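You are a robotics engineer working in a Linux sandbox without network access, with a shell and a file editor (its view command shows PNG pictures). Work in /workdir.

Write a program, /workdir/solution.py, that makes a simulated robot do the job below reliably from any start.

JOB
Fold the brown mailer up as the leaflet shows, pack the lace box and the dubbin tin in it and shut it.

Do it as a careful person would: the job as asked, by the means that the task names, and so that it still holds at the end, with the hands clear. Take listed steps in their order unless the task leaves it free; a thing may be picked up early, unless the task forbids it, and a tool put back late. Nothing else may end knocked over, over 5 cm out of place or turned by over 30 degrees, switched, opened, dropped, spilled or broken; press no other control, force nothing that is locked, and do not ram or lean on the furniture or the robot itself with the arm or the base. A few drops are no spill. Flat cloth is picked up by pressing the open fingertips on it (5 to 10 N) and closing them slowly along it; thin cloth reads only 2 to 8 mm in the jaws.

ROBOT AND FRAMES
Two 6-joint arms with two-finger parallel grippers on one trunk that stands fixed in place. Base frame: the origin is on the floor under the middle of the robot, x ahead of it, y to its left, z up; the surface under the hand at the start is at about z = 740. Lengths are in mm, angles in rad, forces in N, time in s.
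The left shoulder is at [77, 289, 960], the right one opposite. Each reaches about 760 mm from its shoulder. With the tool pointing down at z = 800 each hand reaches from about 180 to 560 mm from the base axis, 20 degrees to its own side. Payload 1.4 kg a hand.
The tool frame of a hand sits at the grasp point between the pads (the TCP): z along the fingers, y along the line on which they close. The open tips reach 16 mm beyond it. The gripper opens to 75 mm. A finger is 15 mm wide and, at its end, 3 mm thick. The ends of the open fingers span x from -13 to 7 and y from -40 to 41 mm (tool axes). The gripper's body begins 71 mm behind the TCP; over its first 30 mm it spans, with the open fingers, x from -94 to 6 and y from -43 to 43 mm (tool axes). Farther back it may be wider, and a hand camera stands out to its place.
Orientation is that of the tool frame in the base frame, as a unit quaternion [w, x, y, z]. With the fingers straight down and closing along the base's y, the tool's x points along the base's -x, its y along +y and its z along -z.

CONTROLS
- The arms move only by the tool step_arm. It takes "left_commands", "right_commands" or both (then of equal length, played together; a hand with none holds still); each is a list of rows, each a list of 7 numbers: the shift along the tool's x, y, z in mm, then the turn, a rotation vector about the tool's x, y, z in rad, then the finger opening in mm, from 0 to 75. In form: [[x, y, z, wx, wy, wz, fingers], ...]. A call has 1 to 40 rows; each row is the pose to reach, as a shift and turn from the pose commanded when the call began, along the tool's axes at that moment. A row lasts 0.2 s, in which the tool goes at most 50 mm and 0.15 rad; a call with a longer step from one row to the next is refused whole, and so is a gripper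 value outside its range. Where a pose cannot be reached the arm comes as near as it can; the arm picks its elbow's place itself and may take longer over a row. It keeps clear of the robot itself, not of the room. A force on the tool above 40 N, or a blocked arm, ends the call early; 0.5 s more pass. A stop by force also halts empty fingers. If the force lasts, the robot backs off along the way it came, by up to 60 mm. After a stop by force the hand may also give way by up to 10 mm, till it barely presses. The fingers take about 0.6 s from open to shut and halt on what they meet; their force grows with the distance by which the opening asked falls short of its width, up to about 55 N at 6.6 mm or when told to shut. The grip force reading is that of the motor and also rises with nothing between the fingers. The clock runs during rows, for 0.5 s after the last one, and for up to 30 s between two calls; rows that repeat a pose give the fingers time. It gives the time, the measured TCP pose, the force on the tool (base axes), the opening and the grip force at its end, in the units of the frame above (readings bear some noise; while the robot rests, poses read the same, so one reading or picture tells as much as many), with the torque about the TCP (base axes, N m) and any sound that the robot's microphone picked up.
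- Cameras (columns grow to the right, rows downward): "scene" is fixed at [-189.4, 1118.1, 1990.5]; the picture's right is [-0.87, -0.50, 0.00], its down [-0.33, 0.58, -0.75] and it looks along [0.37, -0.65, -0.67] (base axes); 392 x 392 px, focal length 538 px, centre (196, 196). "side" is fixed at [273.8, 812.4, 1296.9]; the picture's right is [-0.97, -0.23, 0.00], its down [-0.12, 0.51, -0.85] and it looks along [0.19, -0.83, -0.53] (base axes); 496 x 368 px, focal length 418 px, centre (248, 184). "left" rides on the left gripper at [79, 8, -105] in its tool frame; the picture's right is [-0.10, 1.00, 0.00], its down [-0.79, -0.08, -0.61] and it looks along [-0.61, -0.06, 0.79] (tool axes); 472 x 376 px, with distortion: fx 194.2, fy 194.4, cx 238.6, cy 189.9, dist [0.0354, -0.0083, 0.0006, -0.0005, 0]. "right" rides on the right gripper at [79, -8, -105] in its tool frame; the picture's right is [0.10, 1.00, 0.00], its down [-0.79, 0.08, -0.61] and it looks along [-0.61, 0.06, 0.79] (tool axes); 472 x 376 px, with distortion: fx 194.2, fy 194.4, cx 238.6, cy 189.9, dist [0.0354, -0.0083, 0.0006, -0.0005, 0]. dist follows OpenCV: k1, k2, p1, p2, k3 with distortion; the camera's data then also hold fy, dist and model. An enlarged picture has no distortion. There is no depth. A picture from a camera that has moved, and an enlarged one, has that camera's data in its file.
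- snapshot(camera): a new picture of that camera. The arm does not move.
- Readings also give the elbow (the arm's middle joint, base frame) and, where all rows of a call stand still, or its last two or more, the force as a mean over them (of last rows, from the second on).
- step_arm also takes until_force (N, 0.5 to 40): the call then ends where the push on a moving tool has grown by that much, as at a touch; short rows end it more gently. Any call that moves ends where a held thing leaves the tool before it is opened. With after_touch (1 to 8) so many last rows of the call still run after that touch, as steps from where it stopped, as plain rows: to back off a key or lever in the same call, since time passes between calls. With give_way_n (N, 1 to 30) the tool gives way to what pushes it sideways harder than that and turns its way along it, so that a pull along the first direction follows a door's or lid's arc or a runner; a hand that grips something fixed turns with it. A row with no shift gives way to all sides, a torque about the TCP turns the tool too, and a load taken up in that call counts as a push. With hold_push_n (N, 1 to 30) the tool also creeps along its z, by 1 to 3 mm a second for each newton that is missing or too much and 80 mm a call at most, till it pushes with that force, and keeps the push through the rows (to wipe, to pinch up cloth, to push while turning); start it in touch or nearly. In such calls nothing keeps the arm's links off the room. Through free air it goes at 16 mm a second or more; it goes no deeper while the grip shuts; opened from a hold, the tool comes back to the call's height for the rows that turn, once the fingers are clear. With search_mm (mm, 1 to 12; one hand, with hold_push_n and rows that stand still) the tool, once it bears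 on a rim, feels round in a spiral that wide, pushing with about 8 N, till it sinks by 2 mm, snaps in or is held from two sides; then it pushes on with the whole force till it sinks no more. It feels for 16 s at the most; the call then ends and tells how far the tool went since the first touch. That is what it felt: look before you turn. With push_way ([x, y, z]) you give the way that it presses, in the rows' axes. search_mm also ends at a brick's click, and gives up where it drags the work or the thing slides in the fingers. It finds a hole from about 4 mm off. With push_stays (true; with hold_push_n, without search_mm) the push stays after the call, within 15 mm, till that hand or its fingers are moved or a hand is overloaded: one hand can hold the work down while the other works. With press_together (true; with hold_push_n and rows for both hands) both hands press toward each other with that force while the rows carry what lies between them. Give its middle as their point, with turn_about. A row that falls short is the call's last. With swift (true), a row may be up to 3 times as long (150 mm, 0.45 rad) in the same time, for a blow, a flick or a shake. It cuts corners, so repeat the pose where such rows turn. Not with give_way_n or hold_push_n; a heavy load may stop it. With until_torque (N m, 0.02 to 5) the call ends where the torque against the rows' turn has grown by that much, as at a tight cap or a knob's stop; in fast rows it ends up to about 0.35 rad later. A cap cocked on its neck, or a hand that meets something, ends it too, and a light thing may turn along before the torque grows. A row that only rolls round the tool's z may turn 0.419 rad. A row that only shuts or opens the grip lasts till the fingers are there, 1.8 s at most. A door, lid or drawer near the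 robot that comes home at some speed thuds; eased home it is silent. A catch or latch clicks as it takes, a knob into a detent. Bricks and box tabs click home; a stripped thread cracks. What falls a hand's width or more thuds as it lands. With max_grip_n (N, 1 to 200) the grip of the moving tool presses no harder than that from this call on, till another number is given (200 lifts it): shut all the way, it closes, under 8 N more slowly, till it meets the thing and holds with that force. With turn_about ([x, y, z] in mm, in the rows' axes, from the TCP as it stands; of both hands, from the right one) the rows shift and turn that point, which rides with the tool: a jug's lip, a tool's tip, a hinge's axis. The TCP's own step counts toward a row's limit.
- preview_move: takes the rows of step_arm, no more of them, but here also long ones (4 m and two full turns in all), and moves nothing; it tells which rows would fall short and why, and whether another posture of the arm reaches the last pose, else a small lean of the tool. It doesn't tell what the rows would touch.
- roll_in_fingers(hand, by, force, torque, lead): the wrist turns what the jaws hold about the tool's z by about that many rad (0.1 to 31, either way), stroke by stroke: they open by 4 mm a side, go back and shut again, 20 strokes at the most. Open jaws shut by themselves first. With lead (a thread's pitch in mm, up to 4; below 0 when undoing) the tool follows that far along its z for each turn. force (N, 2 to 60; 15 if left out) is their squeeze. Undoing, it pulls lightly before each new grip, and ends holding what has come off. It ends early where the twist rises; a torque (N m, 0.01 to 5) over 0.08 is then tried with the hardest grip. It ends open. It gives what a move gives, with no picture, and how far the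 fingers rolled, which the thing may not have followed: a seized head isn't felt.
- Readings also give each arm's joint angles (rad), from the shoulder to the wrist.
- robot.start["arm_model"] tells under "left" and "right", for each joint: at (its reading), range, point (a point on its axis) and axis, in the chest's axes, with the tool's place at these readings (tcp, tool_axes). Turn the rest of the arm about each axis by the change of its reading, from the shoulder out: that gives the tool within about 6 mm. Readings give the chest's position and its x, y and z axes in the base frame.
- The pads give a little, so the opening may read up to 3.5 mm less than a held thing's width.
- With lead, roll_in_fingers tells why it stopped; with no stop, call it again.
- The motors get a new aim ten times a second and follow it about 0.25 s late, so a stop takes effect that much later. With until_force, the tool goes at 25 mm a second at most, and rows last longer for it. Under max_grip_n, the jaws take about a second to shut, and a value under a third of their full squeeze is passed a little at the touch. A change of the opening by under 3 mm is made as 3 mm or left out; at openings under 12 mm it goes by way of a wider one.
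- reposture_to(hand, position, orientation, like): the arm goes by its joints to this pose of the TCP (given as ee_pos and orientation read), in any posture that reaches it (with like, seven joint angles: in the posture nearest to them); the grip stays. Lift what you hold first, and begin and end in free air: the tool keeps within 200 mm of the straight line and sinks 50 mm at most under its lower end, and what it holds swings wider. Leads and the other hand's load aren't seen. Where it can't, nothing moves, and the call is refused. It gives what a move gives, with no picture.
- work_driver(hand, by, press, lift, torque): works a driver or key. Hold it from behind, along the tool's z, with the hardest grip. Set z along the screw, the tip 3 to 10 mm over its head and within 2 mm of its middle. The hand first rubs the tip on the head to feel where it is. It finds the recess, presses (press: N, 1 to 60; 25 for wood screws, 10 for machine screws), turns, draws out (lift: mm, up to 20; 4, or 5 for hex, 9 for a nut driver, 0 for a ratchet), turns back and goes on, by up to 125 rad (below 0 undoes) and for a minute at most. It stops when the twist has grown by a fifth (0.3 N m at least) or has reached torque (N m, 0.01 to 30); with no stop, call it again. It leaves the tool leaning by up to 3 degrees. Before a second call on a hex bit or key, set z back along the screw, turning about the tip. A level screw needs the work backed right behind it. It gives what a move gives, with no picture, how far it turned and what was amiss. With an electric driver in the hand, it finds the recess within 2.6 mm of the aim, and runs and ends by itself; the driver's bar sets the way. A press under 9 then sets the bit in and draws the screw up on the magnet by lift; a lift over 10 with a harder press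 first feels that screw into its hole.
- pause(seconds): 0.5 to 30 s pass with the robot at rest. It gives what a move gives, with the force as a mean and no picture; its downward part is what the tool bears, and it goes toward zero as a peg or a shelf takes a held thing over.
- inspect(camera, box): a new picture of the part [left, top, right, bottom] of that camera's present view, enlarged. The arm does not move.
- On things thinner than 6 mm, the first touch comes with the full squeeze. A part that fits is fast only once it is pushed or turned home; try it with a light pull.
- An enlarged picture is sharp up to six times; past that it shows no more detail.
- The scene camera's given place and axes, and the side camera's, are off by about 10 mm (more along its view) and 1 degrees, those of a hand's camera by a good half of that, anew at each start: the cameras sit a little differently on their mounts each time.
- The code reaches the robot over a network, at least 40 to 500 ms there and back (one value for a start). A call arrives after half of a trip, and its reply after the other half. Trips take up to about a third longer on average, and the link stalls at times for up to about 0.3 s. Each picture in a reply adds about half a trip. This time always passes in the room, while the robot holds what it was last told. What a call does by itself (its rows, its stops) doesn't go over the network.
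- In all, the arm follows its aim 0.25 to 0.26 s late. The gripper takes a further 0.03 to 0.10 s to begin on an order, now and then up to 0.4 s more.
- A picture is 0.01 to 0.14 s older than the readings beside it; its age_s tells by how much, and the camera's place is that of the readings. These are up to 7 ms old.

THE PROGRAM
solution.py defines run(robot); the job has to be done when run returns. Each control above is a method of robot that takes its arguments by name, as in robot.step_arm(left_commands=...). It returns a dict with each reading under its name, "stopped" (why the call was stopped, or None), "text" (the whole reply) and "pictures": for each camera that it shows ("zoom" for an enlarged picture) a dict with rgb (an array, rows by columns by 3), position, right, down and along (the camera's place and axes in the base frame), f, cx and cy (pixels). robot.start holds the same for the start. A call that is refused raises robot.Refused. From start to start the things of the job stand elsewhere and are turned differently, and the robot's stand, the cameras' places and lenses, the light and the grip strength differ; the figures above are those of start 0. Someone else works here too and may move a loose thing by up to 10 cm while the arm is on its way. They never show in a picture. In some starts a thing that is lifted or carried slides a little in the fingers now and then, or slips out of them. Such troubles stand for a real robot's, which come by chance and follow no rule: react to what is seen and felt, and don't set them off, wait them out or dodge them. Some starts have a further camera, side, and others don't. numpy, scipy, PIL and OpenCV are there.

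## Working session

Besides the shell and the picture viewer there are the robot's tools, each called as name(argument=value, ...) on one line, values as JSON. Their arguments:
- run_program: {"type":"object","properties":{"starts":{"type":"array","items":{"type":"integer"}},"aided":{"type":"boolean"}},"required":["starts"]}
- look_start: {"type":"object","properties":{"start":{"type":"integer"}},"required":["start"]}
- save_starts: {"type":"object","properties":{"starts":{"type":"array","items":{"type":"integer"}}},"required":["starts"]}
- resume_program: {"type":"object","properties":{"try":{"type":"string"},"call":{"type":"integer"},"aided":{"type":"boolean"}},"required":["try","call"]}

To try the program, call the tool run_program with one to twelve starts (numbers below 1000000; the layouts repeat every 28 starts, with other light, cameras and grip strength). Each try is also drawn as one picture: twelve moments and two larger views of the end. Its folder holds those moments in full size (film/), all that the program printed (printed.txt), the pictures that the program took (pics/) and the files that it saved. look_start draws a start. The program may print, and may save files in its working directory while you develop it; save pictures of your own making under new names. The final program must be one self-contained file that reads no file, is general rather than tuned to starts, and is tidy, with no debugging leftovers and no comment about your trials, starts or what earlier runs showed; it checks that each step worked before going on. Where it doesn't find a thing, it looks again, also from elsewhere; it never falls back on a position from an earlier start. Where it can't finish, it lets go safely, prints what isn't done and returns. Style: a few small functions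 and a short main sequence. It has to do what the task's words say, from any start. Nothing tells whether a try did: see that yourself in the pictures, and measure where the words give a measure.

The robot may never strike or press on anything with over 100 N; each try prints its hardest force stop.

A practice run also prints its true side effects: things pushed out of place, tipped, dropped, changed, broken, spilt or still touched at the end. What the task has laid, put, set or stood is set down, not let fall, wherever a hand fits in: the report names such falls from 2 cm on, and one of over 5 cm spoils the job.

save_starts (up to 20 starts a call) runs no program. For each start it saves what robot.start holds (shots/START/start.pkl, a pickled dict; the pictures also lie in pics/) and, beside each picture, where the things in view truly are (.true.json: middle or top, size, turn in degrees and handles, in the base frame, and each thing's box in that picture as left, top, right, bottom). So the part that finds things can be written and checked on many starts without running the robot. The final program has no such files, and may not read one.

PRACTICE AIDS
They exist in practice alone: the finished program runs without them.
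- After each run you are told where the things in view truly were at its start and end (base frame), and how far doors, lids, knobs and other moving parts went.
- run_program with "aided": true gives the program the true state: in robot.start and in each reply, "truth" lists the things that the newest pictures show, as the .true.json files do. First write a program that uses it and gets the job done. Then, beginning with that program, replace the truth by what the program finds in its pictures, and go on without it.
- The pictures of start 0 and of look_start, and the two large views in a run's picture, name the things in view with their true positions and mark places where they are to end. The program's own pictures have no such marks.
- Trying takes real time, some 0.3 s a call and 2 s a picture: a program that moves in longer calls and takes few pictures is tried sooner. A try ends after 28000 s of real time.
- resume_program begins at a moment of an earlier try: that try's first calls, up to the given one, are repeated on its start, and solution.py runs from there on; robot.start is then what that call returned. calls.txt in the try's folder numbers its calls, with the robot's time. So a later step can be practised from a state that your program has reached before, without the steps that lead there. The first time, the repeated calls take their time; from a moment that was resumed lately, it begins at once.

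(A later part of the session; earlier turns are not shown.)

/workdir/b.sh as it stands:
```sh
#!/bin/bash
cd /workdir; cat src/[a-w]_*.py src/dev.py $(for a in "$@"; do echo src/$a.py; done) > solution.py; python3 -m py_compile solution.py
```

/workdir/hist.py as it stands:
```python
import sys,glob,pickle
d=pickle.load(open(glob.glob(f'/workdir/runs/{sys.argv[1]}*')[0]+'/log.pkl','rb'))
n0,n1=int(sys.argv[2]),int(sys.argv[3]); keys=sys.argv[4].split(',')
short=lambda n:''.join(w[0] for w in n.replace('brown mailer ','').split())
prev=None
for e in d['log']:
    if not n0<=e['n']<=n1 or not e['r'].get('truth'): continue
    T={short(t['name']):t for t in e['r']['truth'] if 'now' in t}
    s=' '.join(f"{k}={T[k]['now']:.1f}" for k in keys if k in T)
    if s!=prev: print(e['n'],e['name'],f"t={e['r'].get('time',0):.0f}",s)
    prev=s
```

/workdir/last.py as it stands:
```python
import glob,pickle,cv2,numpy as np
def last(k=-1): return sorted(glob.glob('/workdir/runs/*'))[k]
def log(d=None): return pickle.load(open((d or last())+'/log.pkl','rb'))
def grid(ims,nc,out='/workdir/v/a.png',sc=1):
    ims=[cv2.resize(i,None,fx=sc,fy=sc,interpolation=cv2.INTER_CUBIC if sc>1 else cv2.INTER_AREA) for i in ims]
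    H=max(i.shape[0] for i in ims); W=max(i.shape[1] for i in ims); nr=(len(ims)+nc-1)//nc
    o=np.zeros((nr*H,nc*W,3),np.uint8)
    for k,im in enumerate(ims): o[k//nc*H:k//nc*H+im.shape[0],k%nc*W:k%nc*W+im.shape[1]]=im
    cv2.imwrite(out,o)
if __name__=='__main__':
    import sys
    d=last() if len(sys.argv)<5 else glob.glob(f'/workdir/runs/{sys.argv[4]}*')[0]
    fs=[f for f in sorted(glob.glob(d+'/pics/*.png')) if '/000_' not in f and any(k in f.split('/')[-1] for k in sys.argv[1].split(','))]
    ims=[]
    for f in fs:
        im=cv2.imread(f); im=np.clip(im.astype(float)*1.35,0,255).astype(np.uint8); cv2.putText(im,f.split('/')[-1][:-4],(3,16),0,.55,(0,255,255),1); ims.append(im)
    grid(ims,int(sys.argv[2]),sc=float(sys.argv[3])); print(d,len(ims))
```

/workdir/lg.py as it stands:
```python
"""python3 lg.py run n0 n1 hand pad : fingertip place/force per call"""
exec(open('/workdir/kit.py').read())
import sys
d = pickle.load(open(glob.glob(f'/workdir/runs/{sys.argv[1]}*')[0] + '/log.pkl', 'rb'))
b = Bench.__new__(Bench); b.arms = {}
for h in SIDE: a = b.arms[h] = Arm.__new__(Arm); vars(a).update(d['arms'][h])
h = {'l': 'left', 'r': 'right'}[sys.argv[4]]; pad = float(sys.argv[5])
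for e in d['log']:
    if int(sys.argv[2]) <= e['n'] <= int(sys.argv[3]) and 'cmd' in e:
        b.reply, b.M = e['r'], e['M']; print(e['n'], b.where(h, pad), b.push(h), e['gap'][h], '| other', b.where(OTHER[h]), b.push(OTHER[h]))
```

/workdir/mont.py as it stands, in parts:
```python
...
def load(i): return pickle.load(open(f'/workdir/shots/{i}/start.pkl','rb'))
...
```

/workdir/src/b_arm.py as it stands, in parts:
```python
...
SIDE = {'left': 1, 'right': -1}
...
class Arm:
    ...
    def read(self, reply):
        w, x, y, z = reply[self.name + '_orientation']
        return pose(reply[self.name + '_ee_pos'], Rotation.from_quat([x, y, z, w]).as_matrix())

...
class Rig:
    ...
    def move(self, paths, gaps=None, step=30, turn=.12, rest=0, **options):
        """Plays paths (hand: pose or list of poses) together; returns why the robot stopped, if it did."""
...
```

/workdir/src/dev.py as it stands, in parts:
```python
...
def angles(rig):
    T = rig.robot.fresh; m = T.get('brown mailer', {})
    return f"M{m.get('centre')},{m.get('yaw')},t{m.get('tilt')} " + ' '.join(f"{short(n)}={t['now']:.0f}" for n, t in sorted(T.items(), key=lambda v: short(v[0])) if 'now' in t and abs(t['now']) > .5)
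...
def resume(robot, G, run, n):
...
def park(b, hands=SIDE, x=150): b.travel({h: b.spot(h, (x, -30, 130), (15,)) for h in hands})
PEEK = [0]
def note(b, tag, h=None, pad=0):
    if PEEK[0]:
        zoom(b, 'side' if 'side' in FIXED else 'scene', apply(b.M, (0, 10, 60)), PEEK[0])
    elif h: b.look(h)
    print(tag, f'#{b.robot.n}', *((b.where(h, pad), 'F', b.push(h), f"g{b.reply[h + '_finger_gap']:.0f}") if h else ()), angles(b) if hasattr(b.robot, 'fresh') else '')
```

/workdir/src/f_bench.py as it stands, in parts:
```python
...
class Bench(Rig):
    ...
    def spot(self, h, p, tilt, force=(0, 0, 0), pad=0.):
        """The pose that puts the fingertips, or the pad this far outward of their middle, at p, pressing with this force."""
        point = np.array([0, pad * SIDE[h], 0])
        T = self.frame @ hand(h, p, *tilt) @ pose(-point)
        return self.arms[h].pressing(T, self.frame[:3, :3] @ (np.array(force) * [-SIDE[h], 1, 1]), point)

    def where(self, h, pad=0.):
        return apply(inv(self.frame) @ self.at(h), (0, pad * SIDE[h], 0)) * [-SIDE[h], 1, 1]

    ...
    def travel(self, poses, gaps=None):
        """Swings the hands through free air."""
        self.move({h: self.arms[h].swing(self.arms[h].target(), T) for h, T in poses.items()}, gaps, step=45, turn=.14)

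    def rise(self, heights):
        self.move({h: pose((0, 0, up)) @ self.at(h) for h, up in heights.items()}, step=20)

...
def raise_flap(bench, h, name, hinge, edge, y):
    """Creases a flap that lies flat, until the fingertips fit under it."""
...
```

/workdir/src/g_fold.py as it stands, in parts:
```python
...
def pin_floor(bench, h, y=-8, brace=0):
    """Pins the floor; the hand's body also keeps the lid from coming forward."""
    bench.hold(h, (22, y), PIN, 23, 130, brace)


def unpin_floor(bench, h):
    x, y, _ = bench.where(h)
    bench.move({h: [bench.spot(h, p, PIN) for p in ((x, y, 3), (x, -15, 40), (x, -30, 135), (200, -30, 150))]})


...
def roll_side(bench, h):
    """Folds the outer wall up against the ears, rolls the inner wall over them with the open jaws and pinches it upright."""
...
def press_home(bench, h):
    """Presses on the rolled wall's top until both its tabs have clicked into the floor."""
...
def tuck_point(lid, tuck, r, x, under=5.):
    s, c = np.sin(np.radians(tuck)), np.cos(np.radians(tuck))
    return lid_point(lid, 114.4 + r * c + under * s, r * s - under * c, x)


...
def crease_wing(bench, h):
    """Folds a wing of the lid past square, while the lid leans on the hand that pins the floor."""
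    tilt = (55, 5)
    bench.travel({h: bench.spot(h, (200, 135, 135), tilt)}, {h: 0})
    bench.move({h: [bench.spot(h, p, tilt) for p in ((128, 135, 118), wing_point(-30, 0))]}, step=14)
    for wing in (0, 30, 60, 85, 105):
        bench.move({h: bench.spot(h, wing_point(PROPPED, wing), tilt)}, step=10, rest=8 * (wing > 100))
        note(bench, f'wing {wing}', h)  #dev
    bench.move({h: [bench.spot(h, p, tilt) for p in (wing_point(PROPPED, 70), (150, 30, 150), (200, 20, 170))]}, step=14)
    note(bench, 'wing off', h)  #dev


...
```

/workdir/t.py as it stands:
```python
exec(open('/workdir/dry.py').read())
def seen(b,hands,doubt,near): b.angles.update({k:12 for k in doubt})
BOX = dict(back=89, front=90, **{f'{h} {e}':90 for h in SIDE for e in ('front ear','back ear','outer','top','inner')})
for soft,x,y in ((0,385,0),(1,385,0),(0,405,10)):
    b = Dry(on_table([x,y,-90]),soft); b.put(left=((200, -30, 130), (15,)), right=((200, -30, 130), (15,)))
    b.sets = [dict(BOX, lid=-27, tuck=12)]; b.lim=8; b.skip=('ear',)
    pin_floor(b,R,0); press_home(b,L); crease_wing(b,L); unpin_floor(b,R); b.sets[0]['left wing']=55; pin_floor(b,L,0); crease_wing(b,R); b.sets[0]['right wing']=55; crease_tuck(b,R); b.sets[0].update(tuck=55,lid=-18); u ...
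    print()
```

View /workdir/start0/pics/000_scene.png

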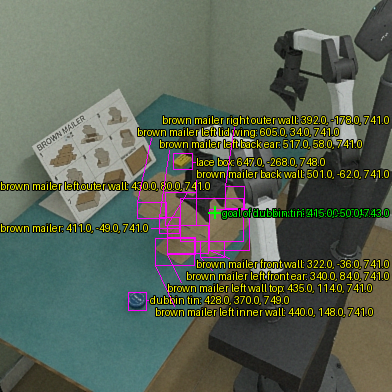

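```bash
cd /workdir; python3 - <<'E'
import re
s=open('src/g_fold.py').read()
s=s.replace("""    tilt = (55, 5)
    bench.travel({h: bench.spot(h, (200, 100, 230), tilt)}, {h: 0})
    bench.move({h: [bench.spot(h, p, tilt) for p in ((150, 160, 225), (50, 160, 200), tuck_point(-30, 5, 40, 50))]}, step=16)""","""    tilt = (55, 20)
    bench.travel({h: bench.spot(h, (200, 100, 220), tilt)}, {h: 0})
    bench.move({h: [bench.spot(h, p, tilt) for p in ((130, 160, 205), (50, 160, 195), tuck_point(-30, 5, 40, 50))]}, step=16)""")
open('src/g_fold.py','w').write(s)
E
python3 t.py; python3 hist.py 051 260 300 fw,bw,l,tf,row,rwt,riw,lfe,lbe,rfe,rbe,rlw,llw,lt | tail -5; tail -5 runs/051_start0/printed.txt
```

```text
pin_floor:91 n3 m1.20 rfinger-lid=5@2s0
pin_floor:91 n1 m1.22 rfinger-lid=5@0s0
pin_floor:91 n1 m1.22 rfinger-lid=5@0s0
pin_floor:91 n1 m1.22 rfinger-lid=5@0s0
pin_floor:91 n1 m1.22 rfinger-lid=5@0s0
pin_floor:91 n1 m1.22 rfinger-lid=5@0s0
pin_floor:91 n1 m1.22 rfinger-lid=5@0s0
pin_floor:91 n1 m1.22 rfinger-lid=5@0s0
pin_floor:91 n1 m1.22 rfinger-lid=5@0s0
pin_floor:91 n1 m1.22 rfinger-lid=5@0s0
pin_floor:91 n1 m1.22 rfinger-lid=5@0s0
press_home:168 n8 m0.79 lfinger-left inner=3@6s0 lfinger-left top=3@6s0 lfinger-left outer=7@6s0
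press_home:168 n2 m0.79 lfinger-left inner=3@0s0 lfinger-left top=3@0s0 lfinger-left outer=7@0s0
press_home:168 n2 m0.79 lfinger-left inner=3@0s0 lfinger-left top=3@0s0 lfinger-left outer=7@0s0
press_home:168 n2 m0.79 lfinger-left inner=3@0s0 lfinger-left top=3@0s0 lfinger-left outer=7@0s0
press_home:168 n2 m0.79 lfinger-left inner=3@0s0 lfinger-left top=3@0s0 lfinger-left outer=7@0s0
press_home:168 n2 m0.79 lfinger-left inner=3@0s0 lfinger-left top=3@0s0 lfinger-left outer=7@0s0
press_home:168 n2 m0.79 lfinger-left inner=3@0s0 lfinger-left top=3@0s0 lfinger-left outer=7@0s0
press_home:168 n2 m0.79 lfinger-left inner=3@0s0 lfinger-left top=3@0s0 lfinger-left outer=7@0s0
press_home:168 n2 m0.79 lfinger-left inner=3@0s0 lfinger-left top=3@0s0 lfinger-left outer=7@0s0
press_home:168 n2 m0.79 lfinger-left inner=3@0s0 lfinger-left top=3@0s0 lfinger-left outer=7@0s0
press_home:172 n11 m0.69 lfinger-left inner=6@0s0 lfinger-left top=6@0s0
crease_wing:198 n9 m0.44 lfinger-left wing=-1@8s0
crease_wing:200 n3 m0.59 lfinger-left wing=-1@0s0
crease_wing:200 n3 m0.59 lfinger-left wing=7@0s0
unpin_floor:96 n13 m0.80 rfinger-lid=5@0s0
pin_floor:91 n3 m1.20 lfinger-lid=5@2s0
pin_floor:91 n1 m1.22 lfinger-lid=5@0s0
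pin_floor:91 n1 m1.22 lfinger-lid=5@0s0
pin_floor:91 n1 m1.22 lfinger-lid=5@0s0
pin_floor:91 n1 m1.22 lfinger-lid=5@0s0
pin_floor:91 n1 m1.22 lfinger-lid=5@0s0
pin_floor:91 n1 m1.22 lfinger-lid=5@0s0
pin_floor:91 n1 m1.22 lfinger-lid=5@0s0
pin_floor:91 n1 m1.22 lfinger-lid=5@0s0
pin_floor:91 n1 m1.22 lfinger-lid=5@0s0
pin_floor:91 n1 m1.22 lfinger-lid=5@0s0
crease_wing:198 n9 m0.44 rfinger-right wing=-1@8s0
crease_wing:200 n3 m0.59 rfinger-right wing=-1@0s0
crease_wing:200 n3 m0.59 rfinger-right wing=7@0s0
crease_tuck:210 n14 m0.61 rfinger-tuck=-1@13s0
crease_tuck:212 n6 m0.79 rfinger-tuck=-1@1s0
unpin_floor:96 n13 m0.80 lfinger-lid=-0@0s0 lwrist-tuck=-0@0s0 lbody-lid=3@0s0 lbody-left wing=5@0s0


pin_floor:91 n3 m1.14 rfinger-lid=5@2s0
pin_floor:91 n1 m1.16 rfinger-lid=5@0s0
pin_floor:91 n1 m1.16 rfinger-lid=5@0s0
pin_floor:91 n1 m1.16 rfinger-lid=5@0s0
pin_floor:91 n1 m1.16 rfinger-lid=5@0s0
pin_floor:91 n1 m1.16 rfinger-lid=5@0s0
pin_floor:91 n1 m1.16 rfinger-lid=5@0s0
pin_floor:91 n1 m1.16 rfinger-lid=5@0s0
pin_floor:91 n1 m1.16 rfinger-lid=5@0s0
pin_floor:91 n1 m1.16 rfinger-lid=5@0s0
pin_floor:91 n1 m1.16 rfinger-lid=5@0s0
press_home:168 n8 m0.77 lfinger-left inner=3@6s0 lfinger-left top=3@6s0 lfinger-left outer=7@6s0
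press_home:168 n2 m0.77 lfinger-left inner=3@0s0 lfinger-left top=3@0s0 lfinger-left outer=7@0s0
press_home:168 n2 m0.77 lfinger-left inner=3@0s0 lfinger-left top=3@0s0 lfinger-left outer=7@0s0
press_home:168 n2 m0.77 lfinger-left inner=3@0s0 lfinger-left top=3@0s0 lfinger-left outer=7@0s0
press_home:168 n2 m0.77 lfinger-left inner=3@0s0 lfinger-left top=3@0s0 lfinger-left outer=7@0s0
press_home:168 n2 m0.77 lfinger-left inner=3@0s0 lfinger-left top=3@0s0 lfinger-left outer=7@0s0
press_home:168 n2 m0.77 lfinger-left inner=3@0s0 lfinger-left top=3@0s0 lfinger-left outer=7@0s0
press_home:168 n2 m0.77 lfinger-left inner=3@0s0 lfinger-left top=3@0s0 lfinger-left outer=7@0s0
press_home:168 n2 m0.77 lfinger-left inner=3@0s0 lfinger-left top=3@0s0 lfinger-left outer=7@0s0
press_home:168 n2 m0.77 lfinger-left inner=3@0s0 lfinger-left top=3@0s0 lfinger-left outer=7@0s0
press_home:172 n11 m0.69 lfinger-left inner=6@0s0 lfinger-left top=6@0s0
crease_wing:198 n9 m0.22 lfinger-left wing=-1@8s0
crease_wing:200 n3 m0.59 lfinger-left wing=-1@0s0
crease_wing:200 n3 m0.59 lfinger-left wing=7@0s0
unpin_floor:96 n13 m0.77 rfinger-lid=5@0s0
pin_floor:91 n3 m1.17 lfinger-lid=5@2s0
pin_floor:91 n1 m1.19 lfinger-lid=5@0s0
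pin_floor:91 n1 m1.19 lfinger-lid=5@0s0
pin_floor:91 n1 m1.19 lfinger-lid=5@0s0
pin_floor:91 n1 m1.19 lfinger-lid=5@0s0
pin_floor:91 n1 m1.19 lfinger-lid=5@0s0
pin_floor:91 n1 m1.19 lfinger-lid=5@0s0
pin_floor:91 n1 m1.19 lfinger-lid=5@0s0
pin_floor:91 n1 m1.19 lfinger-lid=5@0s0
pin_floor:91 n1 m1.19 lfinger-lid=5@0s0
pin_floor:91 n1 m1.19 lfinger-lid=5@0s0
crease_wing:198 n9 m0.30 rfinger-right wing=-1@8s0
crease_wing:200 n3 m0.59 rfinger-right wing=-1@0s0
crease_wing:200 n3 m0.60 rfinger-right wing=7@0s0
crease_tuck:210 n14 m0.62 rfinger-tuck=-1@13s0
crease_tuck:212 n6 m0.80 rfinger-tuck=-1@1s0
unpin_floor:96 n13 m0.79 lfinger-lid=-0@0s0 lwrist-tuck=-0@0s0 lbody-lid=3@0s0 lbody-left wing=5@0s0

283 step_arm t=458 fw=90.5 bw=87.8 l=-26.1 row=89.7 rwt=80.6 riw=98.7 lfe=86.8 lbe=84.6 rlw=1.4 llw=0.1
285 step_arm t=460 fw=90.5 bw=87.9 l=-26.1 row=89.8 rwt=80.7 riw=98.5 lfe=86.8 lbe=84.6 rlw=1.4 llw=0.1
287 step_arm t=461 fw=90.5 bw=87.9 l=-26.1 row=89.6 rwt=88.3 riw=92.1 lfe=86.8 lbe=84.6 rlw=1.4 llw=0.1
289 step_arm t=463 fw=90.5 bw=87.9 l=-26.1 row=89.6 rwt=94.9 riw=85.5 lfe=86.8 lbe=84.6 rlw=1.4 llw=0.1
291 step_arm t=466 fw=90.5 bw=87.9 l=-26.7 row=89.6 rwt=94.7 riw=84.6 lfe=86.8 lbe=84.6 rlw=1.4 llw=0.1
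press 10 #284 [79.5  0.9 58.9] F [ 0.5 -0.7 -7.9] g0 M[386.0, -14.0, 741.0],-91.0,t0 bw=88 fw=90 l=-26 lbe=85 lfe=87 riw=99 rlw=1 row=90 rwt=81
press 15 #286 [79.6  0.8 59.1] F [  1.7  -1.4 -11.7] g0 M[386.0, -14.0, 741.0],-91.0,t0 bw=88 fw=90 l=-26 lbe=85 lfe=87 riw=98 rlw=1 row=90 rwt=81
press 20 #288 [79.3  0.4 57.5] F [  0.6  -1.  -13.3] g0 M[386.0, -14.0, 741.0],-91.0,t0 bw=88 fw=90 l=-26 lbe=85 lfe=87 riw=92 rlw=1 row=90 rwt=88
press 25 #290 [79.5  0.7 57.8] F [  2.3  -1.4 -18.4] g0 M[386.0, -14.0, 741.0],-91.0,t0 bw=88 fw=90 l=-26 lbe=85 lfe=87 riw=86 rlw=1 row=90 rwt=95
off #292 [79.1  0.4 90. ] F [-0.1 -1.7  0.4] g0 M[385.0, -18.0, 741.0],-91.0,t0 bw=88 fw=90 l=-27 lbe=85 lfe=87 riw=85 rlw=1 row=90 rwt=95
```

```bash
cd /workdir; cat > src/x12.py <<'E'
def main(robot, G):
    b, M = resume(robot, G, '051', 291)
    b.angles.update({'front': 90, 'back': 88, 'lid': -27, 'right outer': 90, 'right top': 90, 'right inner': 90, **{f'{h} {e} ear': 86 for h in SIDE for e in ('front', 'back')}})
    b.move({R: b.spot(R, (200, -10, 130), (30, 12))})
    unpin_floor(b, L); park(b, x=200); seen(b, (L, R), {'lid': 6})
    pin_floor(b, R, 0, 6); note(b, 'pinned', R)
    raise_flap(b, L, 'left inner', 165, 229, -16)
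    roll_side(b, L)
    press_home(b, L)
    PEEK[0] = 190
    crease_wing(b, L)
    unpin_floor(b, R); note(b, 'free', R)
E
./b.sh x12
```

```text
(no output)
```

resume_program(try="051_start0", call=291, aided=true)

```text
start 0: the program ran to its end; ended at 571 s after 97 calls; force stops 0; side effects: none; picture: runs/052_start0/film.png
truly, at the start (base frame, mm): brown mailer middle [411.0, -49.0, 741.0], turned -98.0 degrees; lace box middle [647.0, -268.0, 748.0], turned -96.0 degrees; brown mailer inside top [415.0, -50.0, 743.0], turned -98.0 degrees; dubbin tin middle [428.0, 370.0, 749.0], turned 167.0 degrees; brown mailer left front ear middle [340.0, 84.0, 741.0], turned to -0.0 degrees (shut 90.0, open 0.0); brown mailer left wall top middle [435.0, 114.0, 741.0], turned to 0.0 degrees (shut 90.0, open 0.0); brown mailer left outer wall middle [430.0, 80.0, 741.0], turned to -0.0 degrees (shut 90.0, open 0.0); brown mailer left inner wall middle [440.0, 148.0, 741.0], turned to 0.0 degrees (shut 90.0, open 0.0); brown mailer front wall middle [322.0, -36.0, 741.0], turned to 0.0 degrees (shut 90.0, open 0.0); brown mailer left back ear middle [517.0, 58.0, 741.0], turned to 0.0 degrees (shut 90.0, open 0.0); brown mailer back wall middle [501.0, -62.0, 741.0], turned to -0.0 degrees (shut 90.0, open 0.0); brown mailer right front ear middle [305.0, -156.0, 741.0], turned to -0.0 degrees (shut 90.0, open 0.0); brown mailer right inner wall middle [382.0, -246.0, 741.0], turned to 0.0 degrees (shut 90.0, open 0.0); brown mailer left lid wing middle [605.0, 34.0, 741.0], turned to 0.0 degrees (shut 90.0, open 0.0); brown mailer right outer wall middle [392.0, -178.0, 741.0], turned to -0.0 degrees (shut 90.0, open 0.0); brown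 mailer right wall top middle [387.0, -212.0, 741.0], turned to 0.0 degrees (shut 90.0, open 0.0)
truly, at the end (base frame, mm): brown mailer middle [386.0, -18.0, 741.0], turned -91.0 degrees; lace box middle [647.0, -268.0, 748.0], turned -96.0 degrees; brown mailer inside top [390.0, -18.0, 743.0], turned -91.0 degrees; dubbin tin middle [428.0, 370.0, 749.0], turned 167.0 degrees; brown mailer left lid wing middle [465.0, 87.0, 862.0], turned to 37.2 degrees (shut 90.0, open 0.0); brown mailer right wall top middle [384.0, -113.0, 804.0], turned to 94.6 degrees (shut 90.0, open 0.0); brown mailer left wall top middle [387.0, 78.0, 806.0], turned to 69.5 degrees (shut 90.0, open 0.0); brown mailer right lid wing middle [473.0, -129.0, 855.0], turned to 1.3 degrees (shut 90.0, open 0.0); brown mailer right outer wall middle [384.0, -116.0, 773.0], turned to 89.6 degrees (shut 90.0, open 0.0); brown mailer right inner wall middle [384.0, -109.0, 773.0], turned to 84.7 degrees (shut 90.0, open 0.0); brown mailer left outer wall middle [387.0, 81.0, 773.0], turned to 89.8 degrees (shut 90.0, open 0.0); brown mailer left inner wall middle [387.0, 73.0, 776.0], turned to 108.5 degrees (shut 90.0, open 0.0); brown mailer left back ear middle [420.0, 77.0, 772.0], turned to 89.6 degrees (shut 90.0, open 0.0); brown mailer right back ear middle [417.0, -113.0, 772.0], turned to 89.5 degrees (shut 90.0, open 0.0); brown mailer left front ear middle [355.0, 78.0, 771.0], turned to 89.6 degrees (shut 90.0, open 0.0); brown mailer lid middle [475.0, -19.0, 854.0], turned to -30.3 degrees (shut 90.0, open 0.0)
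truly, parts that move: brown mailer left front ear turns from 90 (shut) to 0 (open) degrees: -0 at the start, -0 to 90 on the way, 89.6 at the end; brown mailer left wall top turns from 90 (shut) to 0 (open) degrees: 0 at the start, -1.2 to 98.8 on the way, 69.5 at the end; brown mailer left outer wall turns from 90 (shut) to 0 (open) degrees: -0 at the start, -0 to 90.4 on the way, 89.8 at the end; brown mailer left inner wall turns from 90 (shut) to 0 (open) degrees: 0 at the start, -0.5 to 109.6 on the way, 108.5 at the end; brown mailer front wall turns from 90 (shut) to 0 (open) degrees: 0 at the start, 0 to 90.5 on the way, 90.5 at the end; brown mailer left back ear turns from 90 (shut) to 0 (open) degrees: 0 at the start, 0 to 90.1 on the way, 89.6 at the end; brown mailer back wall turns from 90 (shut) to 0 (open) degrees: -0 at the start, -0 to 89.5 on the way, 89.3 at the end; brown mailer right front ear turns from 90 (shut) to 0 (open) degrees: -0 at the start, -0 to 89.6 on the way, 89.5 at the end
riw=85 row=90 rwt=95
press 8 #357 [78.8 -1.6 56.8] F [ 0.3 -1.3 -6.4] g0 M[386.0, -19.0, 741.0],-91.0,t0 bw=88 fw=90 l=-28 lbe=90 lfe=90 liw=109 low=90 lwt=69 riw=85 row=90 rwt=95
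press 12 #359 [77.8 -1.9 56.5] F [ 1.  -0.4 -7.8] g0 M[386.0, -19.0, 741.0],-91.0,t0 bw=88 fw=90 l=-28 lbe=90 lfe=90 liw=109 low=90 lwt=70 riw=85 row=90 rwt=95
press 16 #361 [78.  -2.8 56.2] F [ -0.3   0.5 -12.5] g0 M[386.0, -19.0, 741.0],-91.0,t0 bw=88 fw=90 l=-28 lbe=90 lfe=90 liw=109 low=90 lwt=70 riw=85 row=90 rwt=95
press 20 #363 [78.7 -1.4 57.1] F [  0.3  -1.2 -17. ] g0 M[386.0, -19.0, 741.0],-91.0,t0 bw=88 fw=90 l=-28 lbe=90 lfe=90 liw=109 low=90 lwt=70 riw=85 row=90 rwt=95
press 24 #365 [79.2 -2.8 56.7] F [  2.9  -0.4 -19.1] g0 M[386.0, -19.0, 741.0],-91.0,t0 bw=88 fw=90 l=-28 lbe=90 lfe=90 liw=109 low=90 lwt=70 riw=85 row=90 rwt=95
press 28 #367 [79.  -2.7 56.4] F [  2.   -3.1 -21.4] g0 M[386.0, -19.0, 741.0],-91.0,t0 bw=88 fw=90 l=-28 lbe=90 lfe=90 liw=109 low=90 lwt=70 riw=85 row=90 rwt=95
press 32 #369 [79.2 -4.3 54.9] F [  2.9  -0.7 -23.9] g0 M[386.0, -19.0, 741.0],-91.0,t0 bw=88 fw=90 l=-28 lbe=90 lfe=90 liw=109 low=90 lwt=70 riw=85 row=90 rwt=95
press 36 #371 [79.9 -4.7 52.5] F [  2.5  -1.4 -25. ] g0 M[386.0, -19.0, 741.0],-91.0,t0 bw=88 fw=90 l=-28 lbe=90 lfe=90 liw=109 low=90 lwt=70 riw=85 row=90 rwt=95
wing 0 #376 [128.5  83.6 123.6] F [ 0.7 -4.4  1. ] g0 M[386.0, -18.0, 741.0],-91.0,t0 bw=89 fw=90 lbe=90 lfe=90 liw=109 llw=22 low=90 lwt=70 rbe=90 riw=85 row=90 rwt=95
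wing 30 #378 [127.4  62.9 125.2] F [-1.5 -2.5 -0. ] g0 M[386.0, -18.0, 741.0],-91.0,t0 bw=89 fw=90 lbe=90 lfe=90 liw=109 llw=42 low=90 lwt=70 rbe=90 riw=85 row=90 rwt=95
wing 60 #380 [114.4  45.3 128.9] F [-2.3 -1.8  0.6] g0 M[386.0, -18.0, 741.0],-91.0,t0 bw=89 fw=90 l=-28 lbe=90 lfe=90 liw=109 llw=66 low=90 lwt=70 riw=85 row=90 rwt=95
wing 85 #382 [ 97.8  33.8 131.5] F [-0.6 -0.2 -0.5] g0 M[386.0, -18.0, 741.0],-91.0,t0 bw=89 fw=90 lbe=90 lfe=90 liw=109 llw=37 low=90 lwt=70 rbe=90 riw=85 row=90 rwt=95
wing 105 #384 [ 81.8  32.1 132.5] F [-0.6  0.1  0.8] g0 M[386.0, -18.0, 741.0],-91.0,t0 bw=89 fw=90 l=-30 lbe=90 liw=109 llw=38 low=90 lwt=70 rbe=90 riw=85 row=90 rwt=95
wing off #386 [199.6  19.5 166.8] F [0.6 1.4 0.3] g0 M[386.0, -18.0, 741.0],-91.0,t0 bw=89 fw=90 l=-30 lbe=90 lfe=90 liw=109 llw=37 low=90 lwt=70 riw=85 row=90 rwt=95
free #388 [203.5 -26.3 149.3] F [ 0.2 -1.6  0.3] g0 M[386.0, -18.0, 741.0],-91.0,t0 l=-30 lbe=90 lfe=90 liw=108 llw=37 low=90 lwt=70 rbe=90 riw=85 rlw=1 row=90 rwt=95
```

```bash
cd /workdir; cut -c1-250 runs/052_start0/printed.txt | head -40; python3 last.py zoom 3 1
```

```text
  seen #296 [382.4 -10.2] -90.2 s=0.7 {'f': 90, 't': 8, 'b': 88, 'l': -29, 'lfe': 86, 'lbe': 86, 'rfe': 86, 'rbe': 86, 'ri': 90, 'ro': 90, 'rt': 90} 0.5s | true M[385.0, -18.0, 741.0],-91.0,t0 l=-27 lbe=85 lfe=87 rbe=90 riw=85 rlw=1 row=90 rwt=95
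pinned #307 [18.8 -2.2  4.4] F [ -3.3   1.  -22.1] g0 M[385.0, -18.0, 741.0],-91.0,t0 bw=88 fw=90 l=-27 lbe=85 lfe=87 rbe=90 riw=85 row=90 rwt=95
   arc 18 [223.2 -15.5  14. ] [-12.2   0.6  -1.1]
   arc 36 [216.8 -13.7  31.2] [-11.6  -2.3  -4.4]
   arc 54 [206.8 -16.4  43.8] [-9.8  1.6 -5.2]
  seen #316 [381.1 -13.1] -90.5 s=2.1 {'f': 90, 't': 8, 'b': 88, 'l': -29, 'lfe': 86, 'lbe': 86, 'rfe': 86, 'rbe': 86, 'ri': 90, 'ro': 90, 'rt': 90, 'li': 10} 0.3s | true M[386.0, -24.0, 741.0],-91.0,t0 bw=88 fw=90 l=-27 lbe=85 lfe=87 liw=11 lwt=-1 r
side up #321 [127.1  -9.5  88.8] F [-0.8  0.2 -1.8] g40 M[386.0, -25.0, 741.0],-92.0,t0 bw=88 fw=90 l=-27 lbe=87 lfe=88 liw=21 low=64 lwt=7 riw=85 row=90 rwt=95
jaw 100 85 lag[-1.1  0.6  0.9] #324 [101.2 -10.8  84.3] F [-2.  -0.8  1.3] g40 M[386.0, -25.0, 741.0],-92.0,t0 bw=88 fw=90 l=-27 lbe=89 lfe=89 liw=18 low=83 lwt=5 riw=85 row=90 rwt=95
jaw 88 82 lag[-1.1  0.6  0.9] #326 [ 89.5 -11.9  80.8] F [-2.2  2.3 -1.8] g40 M[386.0, -25.0, 741.0],-92.0,t0 bw=88 fw=90 l=-27 lbe=90 lfe=90 liw=19 low=90 lwt=8 riw=85 row=90 rwt=95
jaw 80 75 lag[-1.1  0.6  0.9] #328 [81.1 -9.7 76. ] F [-3.  -0.7 -5.4] g40 M[386.0, -25.0, 741.0],-92.0,t0 bw=88 fw=90 l=-27 lbe=90 lfe=90 liw=29 low=90 lwt=27 riw=85 row=90 rwt=95
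jaw 76 66 lag[-1.1  0.6  0.9] #330 [ 75.8 -10.1  67.1] F [-2.2 -0.4 -5.1] g40 M[386.0, -25.0, 741.0],-92.0,t0 bw=88 fw=90 l=-27 lbe=90 lfe=90 liw=28 low=90 lwt=57 riw=85 row=90 rwt=95
jaw 73 58 lag[-1.1  0.6  0.9] #332 [ 72.3 -10.4  58.9] F [-1.2  0.9 -3.3] g40 M[386.0, -25.0, 741.0],-92.0,t0 bw=88 fw=90 l=-27 lbe=90 lfe=90 liw=26 low=90 lwt=81 riw=85 row=90 rwt=95
jaw 71 51 lag[-0.2  0.8 -0.2] #335 [ 69.9 -10.6  50.9] F [ 0.1 -0.  -3.1] g37 M[386.0, -25.0, 741.0],-92.0,t0 bw=88 fw=90 l=-27 lbe=90 lfe=90 liw=24 low=90 lwt=97 riw=85 row=90 rwt=95
jaw 71 43 lag[-0.2  0.8 -0.2] #337 [ 68.6 -10.4  43.5] F [-0.5 -0.1 -3.8] g32 M[386.0, -25.0, 741.0],-92.0,t0 bw=88 fw=90 l=-27 lbe=90 lfe=90 liw=37 low=90 lwt=99 riw=85 row=90 rwt=95
jaw 73 34 lag[ 5.3  0.7 -2.4] #341 [72.1 -9.1 33.6] F [ 1.4 -0.5 -2.7] g30 M[386.0, -24.0, 741.0],-92.0,t0 bw=88 fw=90 l=-27 lbe=90 lfe=90 liw=50 low=90 lwt=99 riw=85 row=90 rwt=95
jaw 72 26 lag[ 7.5 -0.8 -2.9] #344 [70.3 -7.5 25.6] F [ 1.4 -0.5 -1.4] g33 M[386.0, -24.0, 741.0],-92.0,t0 bw=88 fw=90 l=-27 lbe=90 lfe=90 liw=54 low=90 lwt=99 riw=85 row=90 rwt=95
jaw 70 19 lag[ 7.5 -0.8 -2.9] #346 [70.2 -8.9 18.4] F [ 1.4  1.4 -0.8] g36 M[386.0, -24.0, 741.0],-92.0,t0 bw=88 fw=90 l=-27 lbe=90 lfe=90 liw=60 low=90 lwt=98 riw=85 row=90 rwt=95
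pinched #348 [ 97.  -10.2  18.5] F [0.  1.2 2.3] g8 M[386.0, -20.0, 742.0],-91.0,t0 bw=87 fw=90 l=-28 lbe=90 lfe=90 liw=110 low=90 lwt=71 riw=85 row=90 rwt=95
press 0 #353 [76.9  0.1 60.1] F [-0.6 -0.9 -1. ] g0 M[386.0, -19.0, 741.0],-91.0,t0 bw=88 fw=90 l=-28 lbe=90 lfe=90 liw=109 low=90 lwt=69 riw=85 row=90 rwt=95
press 4 #355 [79.3 -3.3 56.2] F [-1.5  2.  -2.2] g0 M[386.0, -19.0, 741.0],-91.0,t0 bw=88 fw=90 l=-28 lbe=90 lfe=90 liw=109 low=90 lwt=69 riw=85 row=90 rwt=95
press 8 #357 [78.8 -1.6 56.8] F [ 0.3 -1.3 -6.4] g0 M[386.0, -19.0, 741.0],-91.0,t0 bw=88 fw=90 l=-28 lbe=90 lfe=90 liw=109 low=90 lwt=69 riw=85 row=90 rwt=95
press 12 #359 [77.8 -1.9 56.5] F [ 1.  -0.4 -7.8] g0 M[386.0, -19.0, 741.0],-91.0,t0 bw=88 fw=90 l=-28 lbe=90 lfe=90 liw=109 low=90 lwt=70 riw=85 row=90 rwt=95
press 16 #361 [78.  -2.8 56.2] F [ -0.3   0.5 -12.5] g0 M[386.0, -19.0, 741.0],-91.0,t0 bw=88 fw=90 l=-28 lbe=90 lfe=90 liw=109 low=90 lwt=70 riw=85 row=90 rwt=95
press 20 #363 [78.7 -1.4 57.1] F [  0.3  -1.2 -17. ] g0 M[386.0, -19.0, 741.0],-91.0,t0 bw=88 fw=90 l=-28 lbe=90 lfe=90 liw=109 low=90 lwt=70 riw=85 row=90 rwt=95
press 24 #365 [79.2 -2.8 56.7] F [  2.9  -0.4 -19.1] g0 M[386.0, -19.0, 741.0],-91.0,t0 bw=88 fw=90 l=-28 lbe=90 lfe=90 liw=109 low=90 lwt=70 riw=85 row=90 rwt=95
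press 28 #367 [79.  -2.7 56.4] F [  2.   -3.1 -21.4] g0 M[386.0, -19.0, 741.0],-91.0,t0 bw=88 fw=90 l=-28 lbe=90 lfe=90 liw=109 low=90 lwt=70 riw=85 row=90 rwt=95
press 32 #369 [79.2 -4.3 54.9] F [  2.9  -0.7 -23.9] g0 M[386.0, -19.0, 741.0],-91.0,t0 bw=88 fw=90 l=-28 lbe=90 lfe=90 liw=109 low=90 lwt=70 riw=85 row=90 rwt=95
press 36 #371 [79.9 -4.7 52.5] F [  2.5  -1.4 -25. ] g0 M[386.0, -19.0, 741.0],-91.0,t0 bw=88 fw=90 l=-28 lbe=90 lfe=90 liw=109 low=90 lwt=70 riw=85 row=90 rwt=95
wing 0 #376 [128.5  83.6 123.6] F [ 0.7 -4.4  1. ] g0 M[386.0, -18.0, 741.0],-91.0,t0 bw=89 fw=90 lbe=90 lfe=90 liw=109 llw=22 low=90 lwt=70 rbe=90 riw=85 row=90 rwt=95
wing 30 #378 [127.4  62.9 125.2] F [-1.5 -2.5 -0. ] g0 M[386.0, -18.0, 741.0],-91.0,t0 bw=89 fw=90 lbe=90 lfe=90 liw=109 llw=42 low=90 lwt=70 rbe=90 riw=85 row=90 rwt=95
wing 60 #380 [114.4  45.3 128.9] F [-2.3 -1.8  0.6] g0 M[386.0, -18.0, 741.0],-91.0,t0 bw=89 fw=90 l=-28 lbe=90 lfe=90 liw=109 llw=66 low=90 lwt=70 riw=85 row=90 rwt=95
wing 85 #382 [ 97.8  33.8 131.5] F [-0.6 -0.2 -0.5] g0 M[386.0, -18.0, 741.0],-91.0,t0 bw=89 fw=90 lbe=90 lfe=90 liw=109 llw=37 low=90 lwt=70 rbe=90 riw=85 row=90 rwt=95
wing 105 #384 [ 81.8  32.1 132.5] F [-0.6  0.1  0.8] g0 M[386.0, -18.0, 741.0],-91.0,t0 bw=89 fw=90 l=-30 lbe=90 liw=109 llw=38 low=90 lwt=70 rbe=90 riw=85 row=90 rwt=95
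wing off #386 [199.6  19.5 166.8] F [0.6 1.4 0.3] g0 M[386.0, -18.0, 741.0],-91.0,t0 bw=89 fw=90 l=-30 lbe=90 lfe=90 liw=109 llw=37 low=90 lwt=70 riw=85 row=90 rwt=95
free #388 [203.5 -26.3 149.3] F [ 0.2 -1.6  0.3] g0 M[386.0, -18.0, 741.0],-91.0,t0 l=-30 lbe=90 lfe=90 liw=108 llw=37 low=90 lwt=70 rbe=90 riw=85 rlw=1 row=90 rwt=95
/workdir/runs/052_start0 7
```

View /workdir/v/a.png

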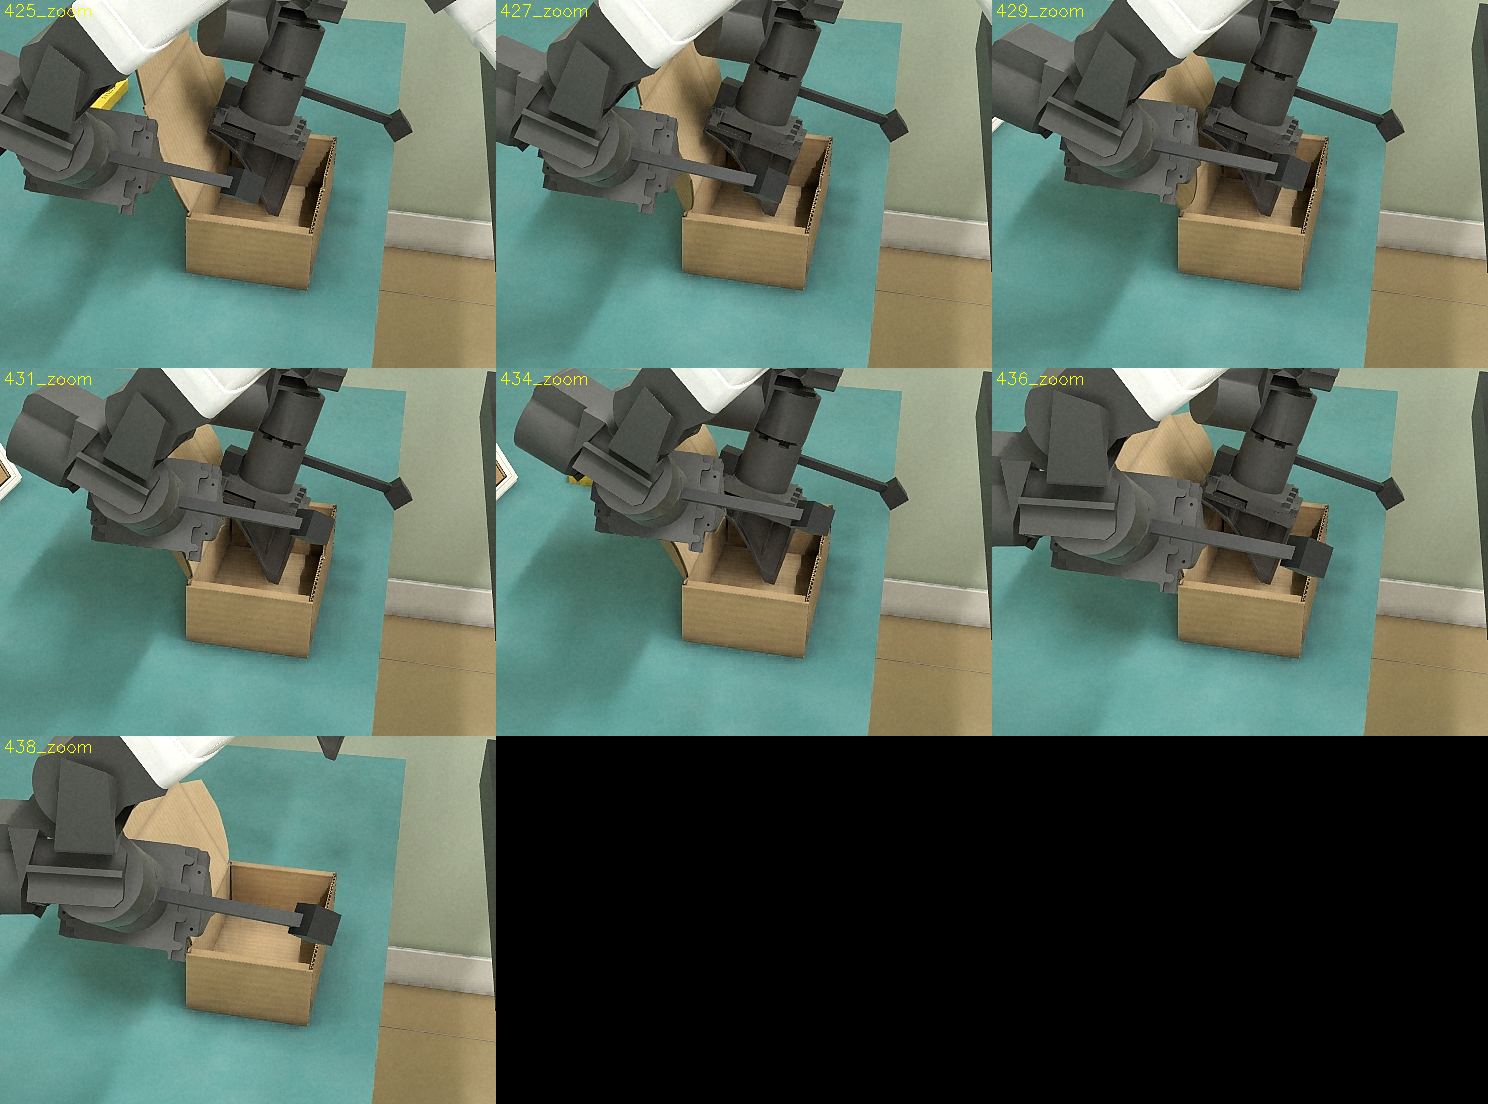

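```bash
cd /workdir; python3 hist.py 051 255 291 row,rwt,riw,rbe,rfe; python3 hist.py 052 345 372 low,lwt,liw,lbe,lfe; python3 lg.py 051 262 291 r 0; grep -n "heard\|click" runs/051_start0/printed.txt runs/052_start0/printed.txt | cut -c1-200; python3 - <<'E'
import pickle
d=pickle.load(open('/workdir/runs/052_start0/log.pkl','rb'))
for e in d['log']:
    if 340<e['n']<360 and 'cmd' in e: r=e['r']; print(e['n'], r['left_finger_gap'], r['left_grip_force'], r.get('heard'))
E
```

```text
255 step_arm t=426 row=90.1 rwt=98.6 riw=52.4 rbe=89.7 rfe=89.7
257 step_arm t=427 row=90.0 rwt=98.4 riw=53.4 rbe=89.6 rfe=89.6
258 step_arm t=428 row=89.9 rwt=98.5 riw=55.5 rbe=89.6 rfe=89.6
259 step_arm t=429 row=89.9 rwt=98.4 riw=56.5 rbe=89.6 rfe=89.6
261 step_arm t=431 row=89.0 rwt=83.3 riw=83.6 rbe=89.4 rfe=89.5
262 snapshot t=0 row=89.0 rwt=83.2 riw=83.8 rbe=89.4 rfe=89.5
263 step_arm t=434 row=89.9 rwt=70.4 riw=109.7 rbe=89.6 rfe=89.6
266 step_arm t=437 row=89.9 rwt=70.6 riw=109.5
267 snapshot t=0 row=89.9 rwt=70.6 riw=109.5 rfe=89.6
268 step_arm t=439 row=89.9 rwt=70.7 riw=109.4 rfe=89.6
270 step_arm t=441 row=89.9 rwt=71.3 riw=108.8 rfe=89.6
271 snapshot t=0 row=89.9 rwt=71.4 riw=108.8 rfe=89.6
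272 step_arm t=443 row=89.9 rwt=72.6 riw=107.5 rfe=89.6
273 snapshot t=0 row=89.9 rwt=72.7 riw=107.5 rfe=89.6
274 step_arm t=446 row=89.9 rwt=73.4 riw=106.8 rfe=89.6
275 step_arm t=448 row=89.7 rwt=76.7 riw=102.4 rfe=89.5
276 snapshot t=0 row=89.7 rwt=76.8 riw=102.4 rfe=89.5
277 step_arm t=449 row=89.7 rwt=77.2 riw=102.0 rfe=89.5
278 step_arm t=451 row=89.7 rwt=77.3 riw=101.9 rfe=89.5
279 step_arm t=454 row=89.7 rwt=77.4 riw=101.8 rfe=89.5
280 snapshot t=0 row=89.7 rwt=77.4 riw=101.8
281 step_arm t=456 row=89.6 rwt=78.9 riw=100.3
283 step_arm t=458 row=89.7 rwt=80.6 riw=98.7
285 step_arm t=460 row=89.8 rwt=80.7 riw=98.5
287 step_arm t=461 row=89.6 rwt=88.3 riw=92.1
289 step_arm t=463 row=89.6 rwt=94.9 riw=85.5
291 step_arm t=466 row=89.6 rwt=94.7 riw=84.6
345 step_arm t=522 low=89.6 lwt=98.4 liw=59.7 lbe=89.5 lfe=89.5
346 snapshot t=0 low=89.5 lwt=98.4 liw=59.7 lbe=89.5 lfe=89.5
347 step_arm t=525 low=90.0 lwt=70.6 liw=109.6 lbe=89.6 lfe=89.6
349 step_arm t=527 low=89.9 lwt=69.4 liw=109.2 lbe=89.6 lfe=89.6
351 step_arm t=530 low=89.9 lwt=69.4 liw=109.1 lbe=89.6 lfe=89.6
356 step_arm t=536 low=89.9 lwt=69.4 liw=109.0 lbe=89.6 lfe=89.6
358 step_arm t=538 low=89.8 lwt=69.5 liw=108.9 lbe=89.6 lfe=89.6
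362 step_arm t=541 low=89.8 lwt=69.6 liw=108.8 lbe=89.6 lfe=89.6
364 step_arm t=543 low=89.8 lwt=69.6 liw=108.7 lbe=89.5 lfe=89.6
366 step_arm t=544 low=89.8 lwt=69.7 liw=108.7 lbe=89.5 lfe=89.6
368 step_arm t=546 low=89.8 lwt=69.7 liw=108.6 lbe=89.5 lfe=89.6
372 step_arm t=552 low=89.8 lwt=69.5 liw=108.8 lbe=89.6 lfe=89.6
263 [ 95.1 -10.2  19.2] [ 0.4 -0.4  4.2] 0 | other [15.9 -8.6  3.7] [ -3.9   1.  -23.1]
265 [ 95.4 -10.5  19.2] [ 0.3 -0.6  4.1] 0 | other [16.2 -7.8  3.7] [ -4.6  -0.8 -22.6]
266 [93.5 -7.1 21.2] [ 2.1 -2.1 -7.1] 0 | other [16.  -8.3  3.6] [ -4.2   0.4 -22.2]
268 [95.  -9.8 20. ] [  0.9   2.1 -13.2] 0 | other [16.  -8.5  3.4] [ -4.6   0.1 -21.6]
270 [94.6 -8.5 20.6] [ -0.8   1.4 -23.8] 0 | other [15.3 -8.4  3.7] [ -3.3   0.3 -22. ]
272 [ 97.2 -11.8  17.7] [ -1.7   2.4 -25. ] 0 | other [15.9 -8.3  3.6] [ -4.7  -0.1 -22.2]
274 [ 96.6 -11.4  17.7] [-0.5  1.1  3.5] 0 | other [15.7 -8.4  3.7] [ -4.5   0.2 -23. ]
275 [95.9 -9.4 18.9] [-0.3  0.1  0.1] 30 | other [15.5 -7.9  3.8] [ -4.   -0.7 -22.3]
277 [97.6 -7.9 88.2] [ 1.5 -0.7  1.3] 30 | other [15.8 -7.9  3.7] [ -4.8  -0.8 -22.4]
278 [78.2  0.7 81.2] [ 0.1 -0.6 -0.8] 0 | other [15.4 -8.1  3.9] [ -4.   -0.2 -23.1]
279 [77.3  0.6 63.2] [ 0.3 -0.4 -1.3] 0 | other [15.8 -7.9  3.8] [ -5.1  -0.8 -22.8]
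281 [79.4 -0.1 58.4] [ 1.7 -1.4 -1.1] 0 | other [14.7 -8.   4.3] [ -3.2   0.3 -24.5]
283 [79.5  0.9 58.9] [ 0.5 -0.7 -7.9] 0 | other [15.1 -7.9  4. ] [ -3.5  -0.5 -22.9]
285 [79.6  0.8 59.1] [  1.7  -1.4 -11.7] 0 | other [15.5 -8.3  3.6] [ -3.7  -0.3 -21.4]
287 [79.3  0.4 57.5] [  0.6  -1.  -13.3] 0 | other [15.8 -8.3  3.6] [ -4.7  -0.2 -22.3]
289 [79.5  0.7 57.8] [  2.3  -1.4 -18.4] 0 | other [14.9 -7.8  4.2] [ -3.3  -0.5 -23.4]
291 [79.1  0.4 90. ] [-0.1 -1.7  0.4] 0 | other [13.2 -8.4  3.4] [ -4.2   0.2 -21.5]
runs/051_start0/printed.txt:30:  # 283 heard: click, click
342 33.4 1.1 None
343 33.4 1.7 None
345 36.5 0.6 None
347 8.4 54.5 None
349 30.4 0.1 None
350 30.4 0.0 None
351 0.0 38.3 None
352 0.0 38.2 None
354 0.0 38.8 None
356 0.0 38.1 None
358 0.0 37.8 None
```

```bash
cd /workdir; cat > src/x12.py <<'E'
def main(robot, G):
    b, M = resume(robot, G, '052', 347); h = L
    b.move({h: b.spot(h, (95, -10, 20), (0, 20), (0, 0, -22))}, step=3, rest=1); note(b, 'down', h)
    for n in (35, 25, 18, 12):
        b.move({h: b.spot(h, (95, -10, 20), (0, 20), (0, 0, -22))}, rest=3, max_grip_n=n); note(b, f'grip {n}', h); print(b.reply[h + '_grip_force'], b.reply[h + '_finger_gap'])
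    p = b.where(h)
    b.move({h: b.spot(h, p, (0, 20))}, step=5)
    b.move({}, {h: 30}, rest=3, max_grip_n=200); note(b, 'opened', h)
    b.rise({h: 70})
    press_home(b, L)
E
./b.sh x12
```

```text
(no output)
```

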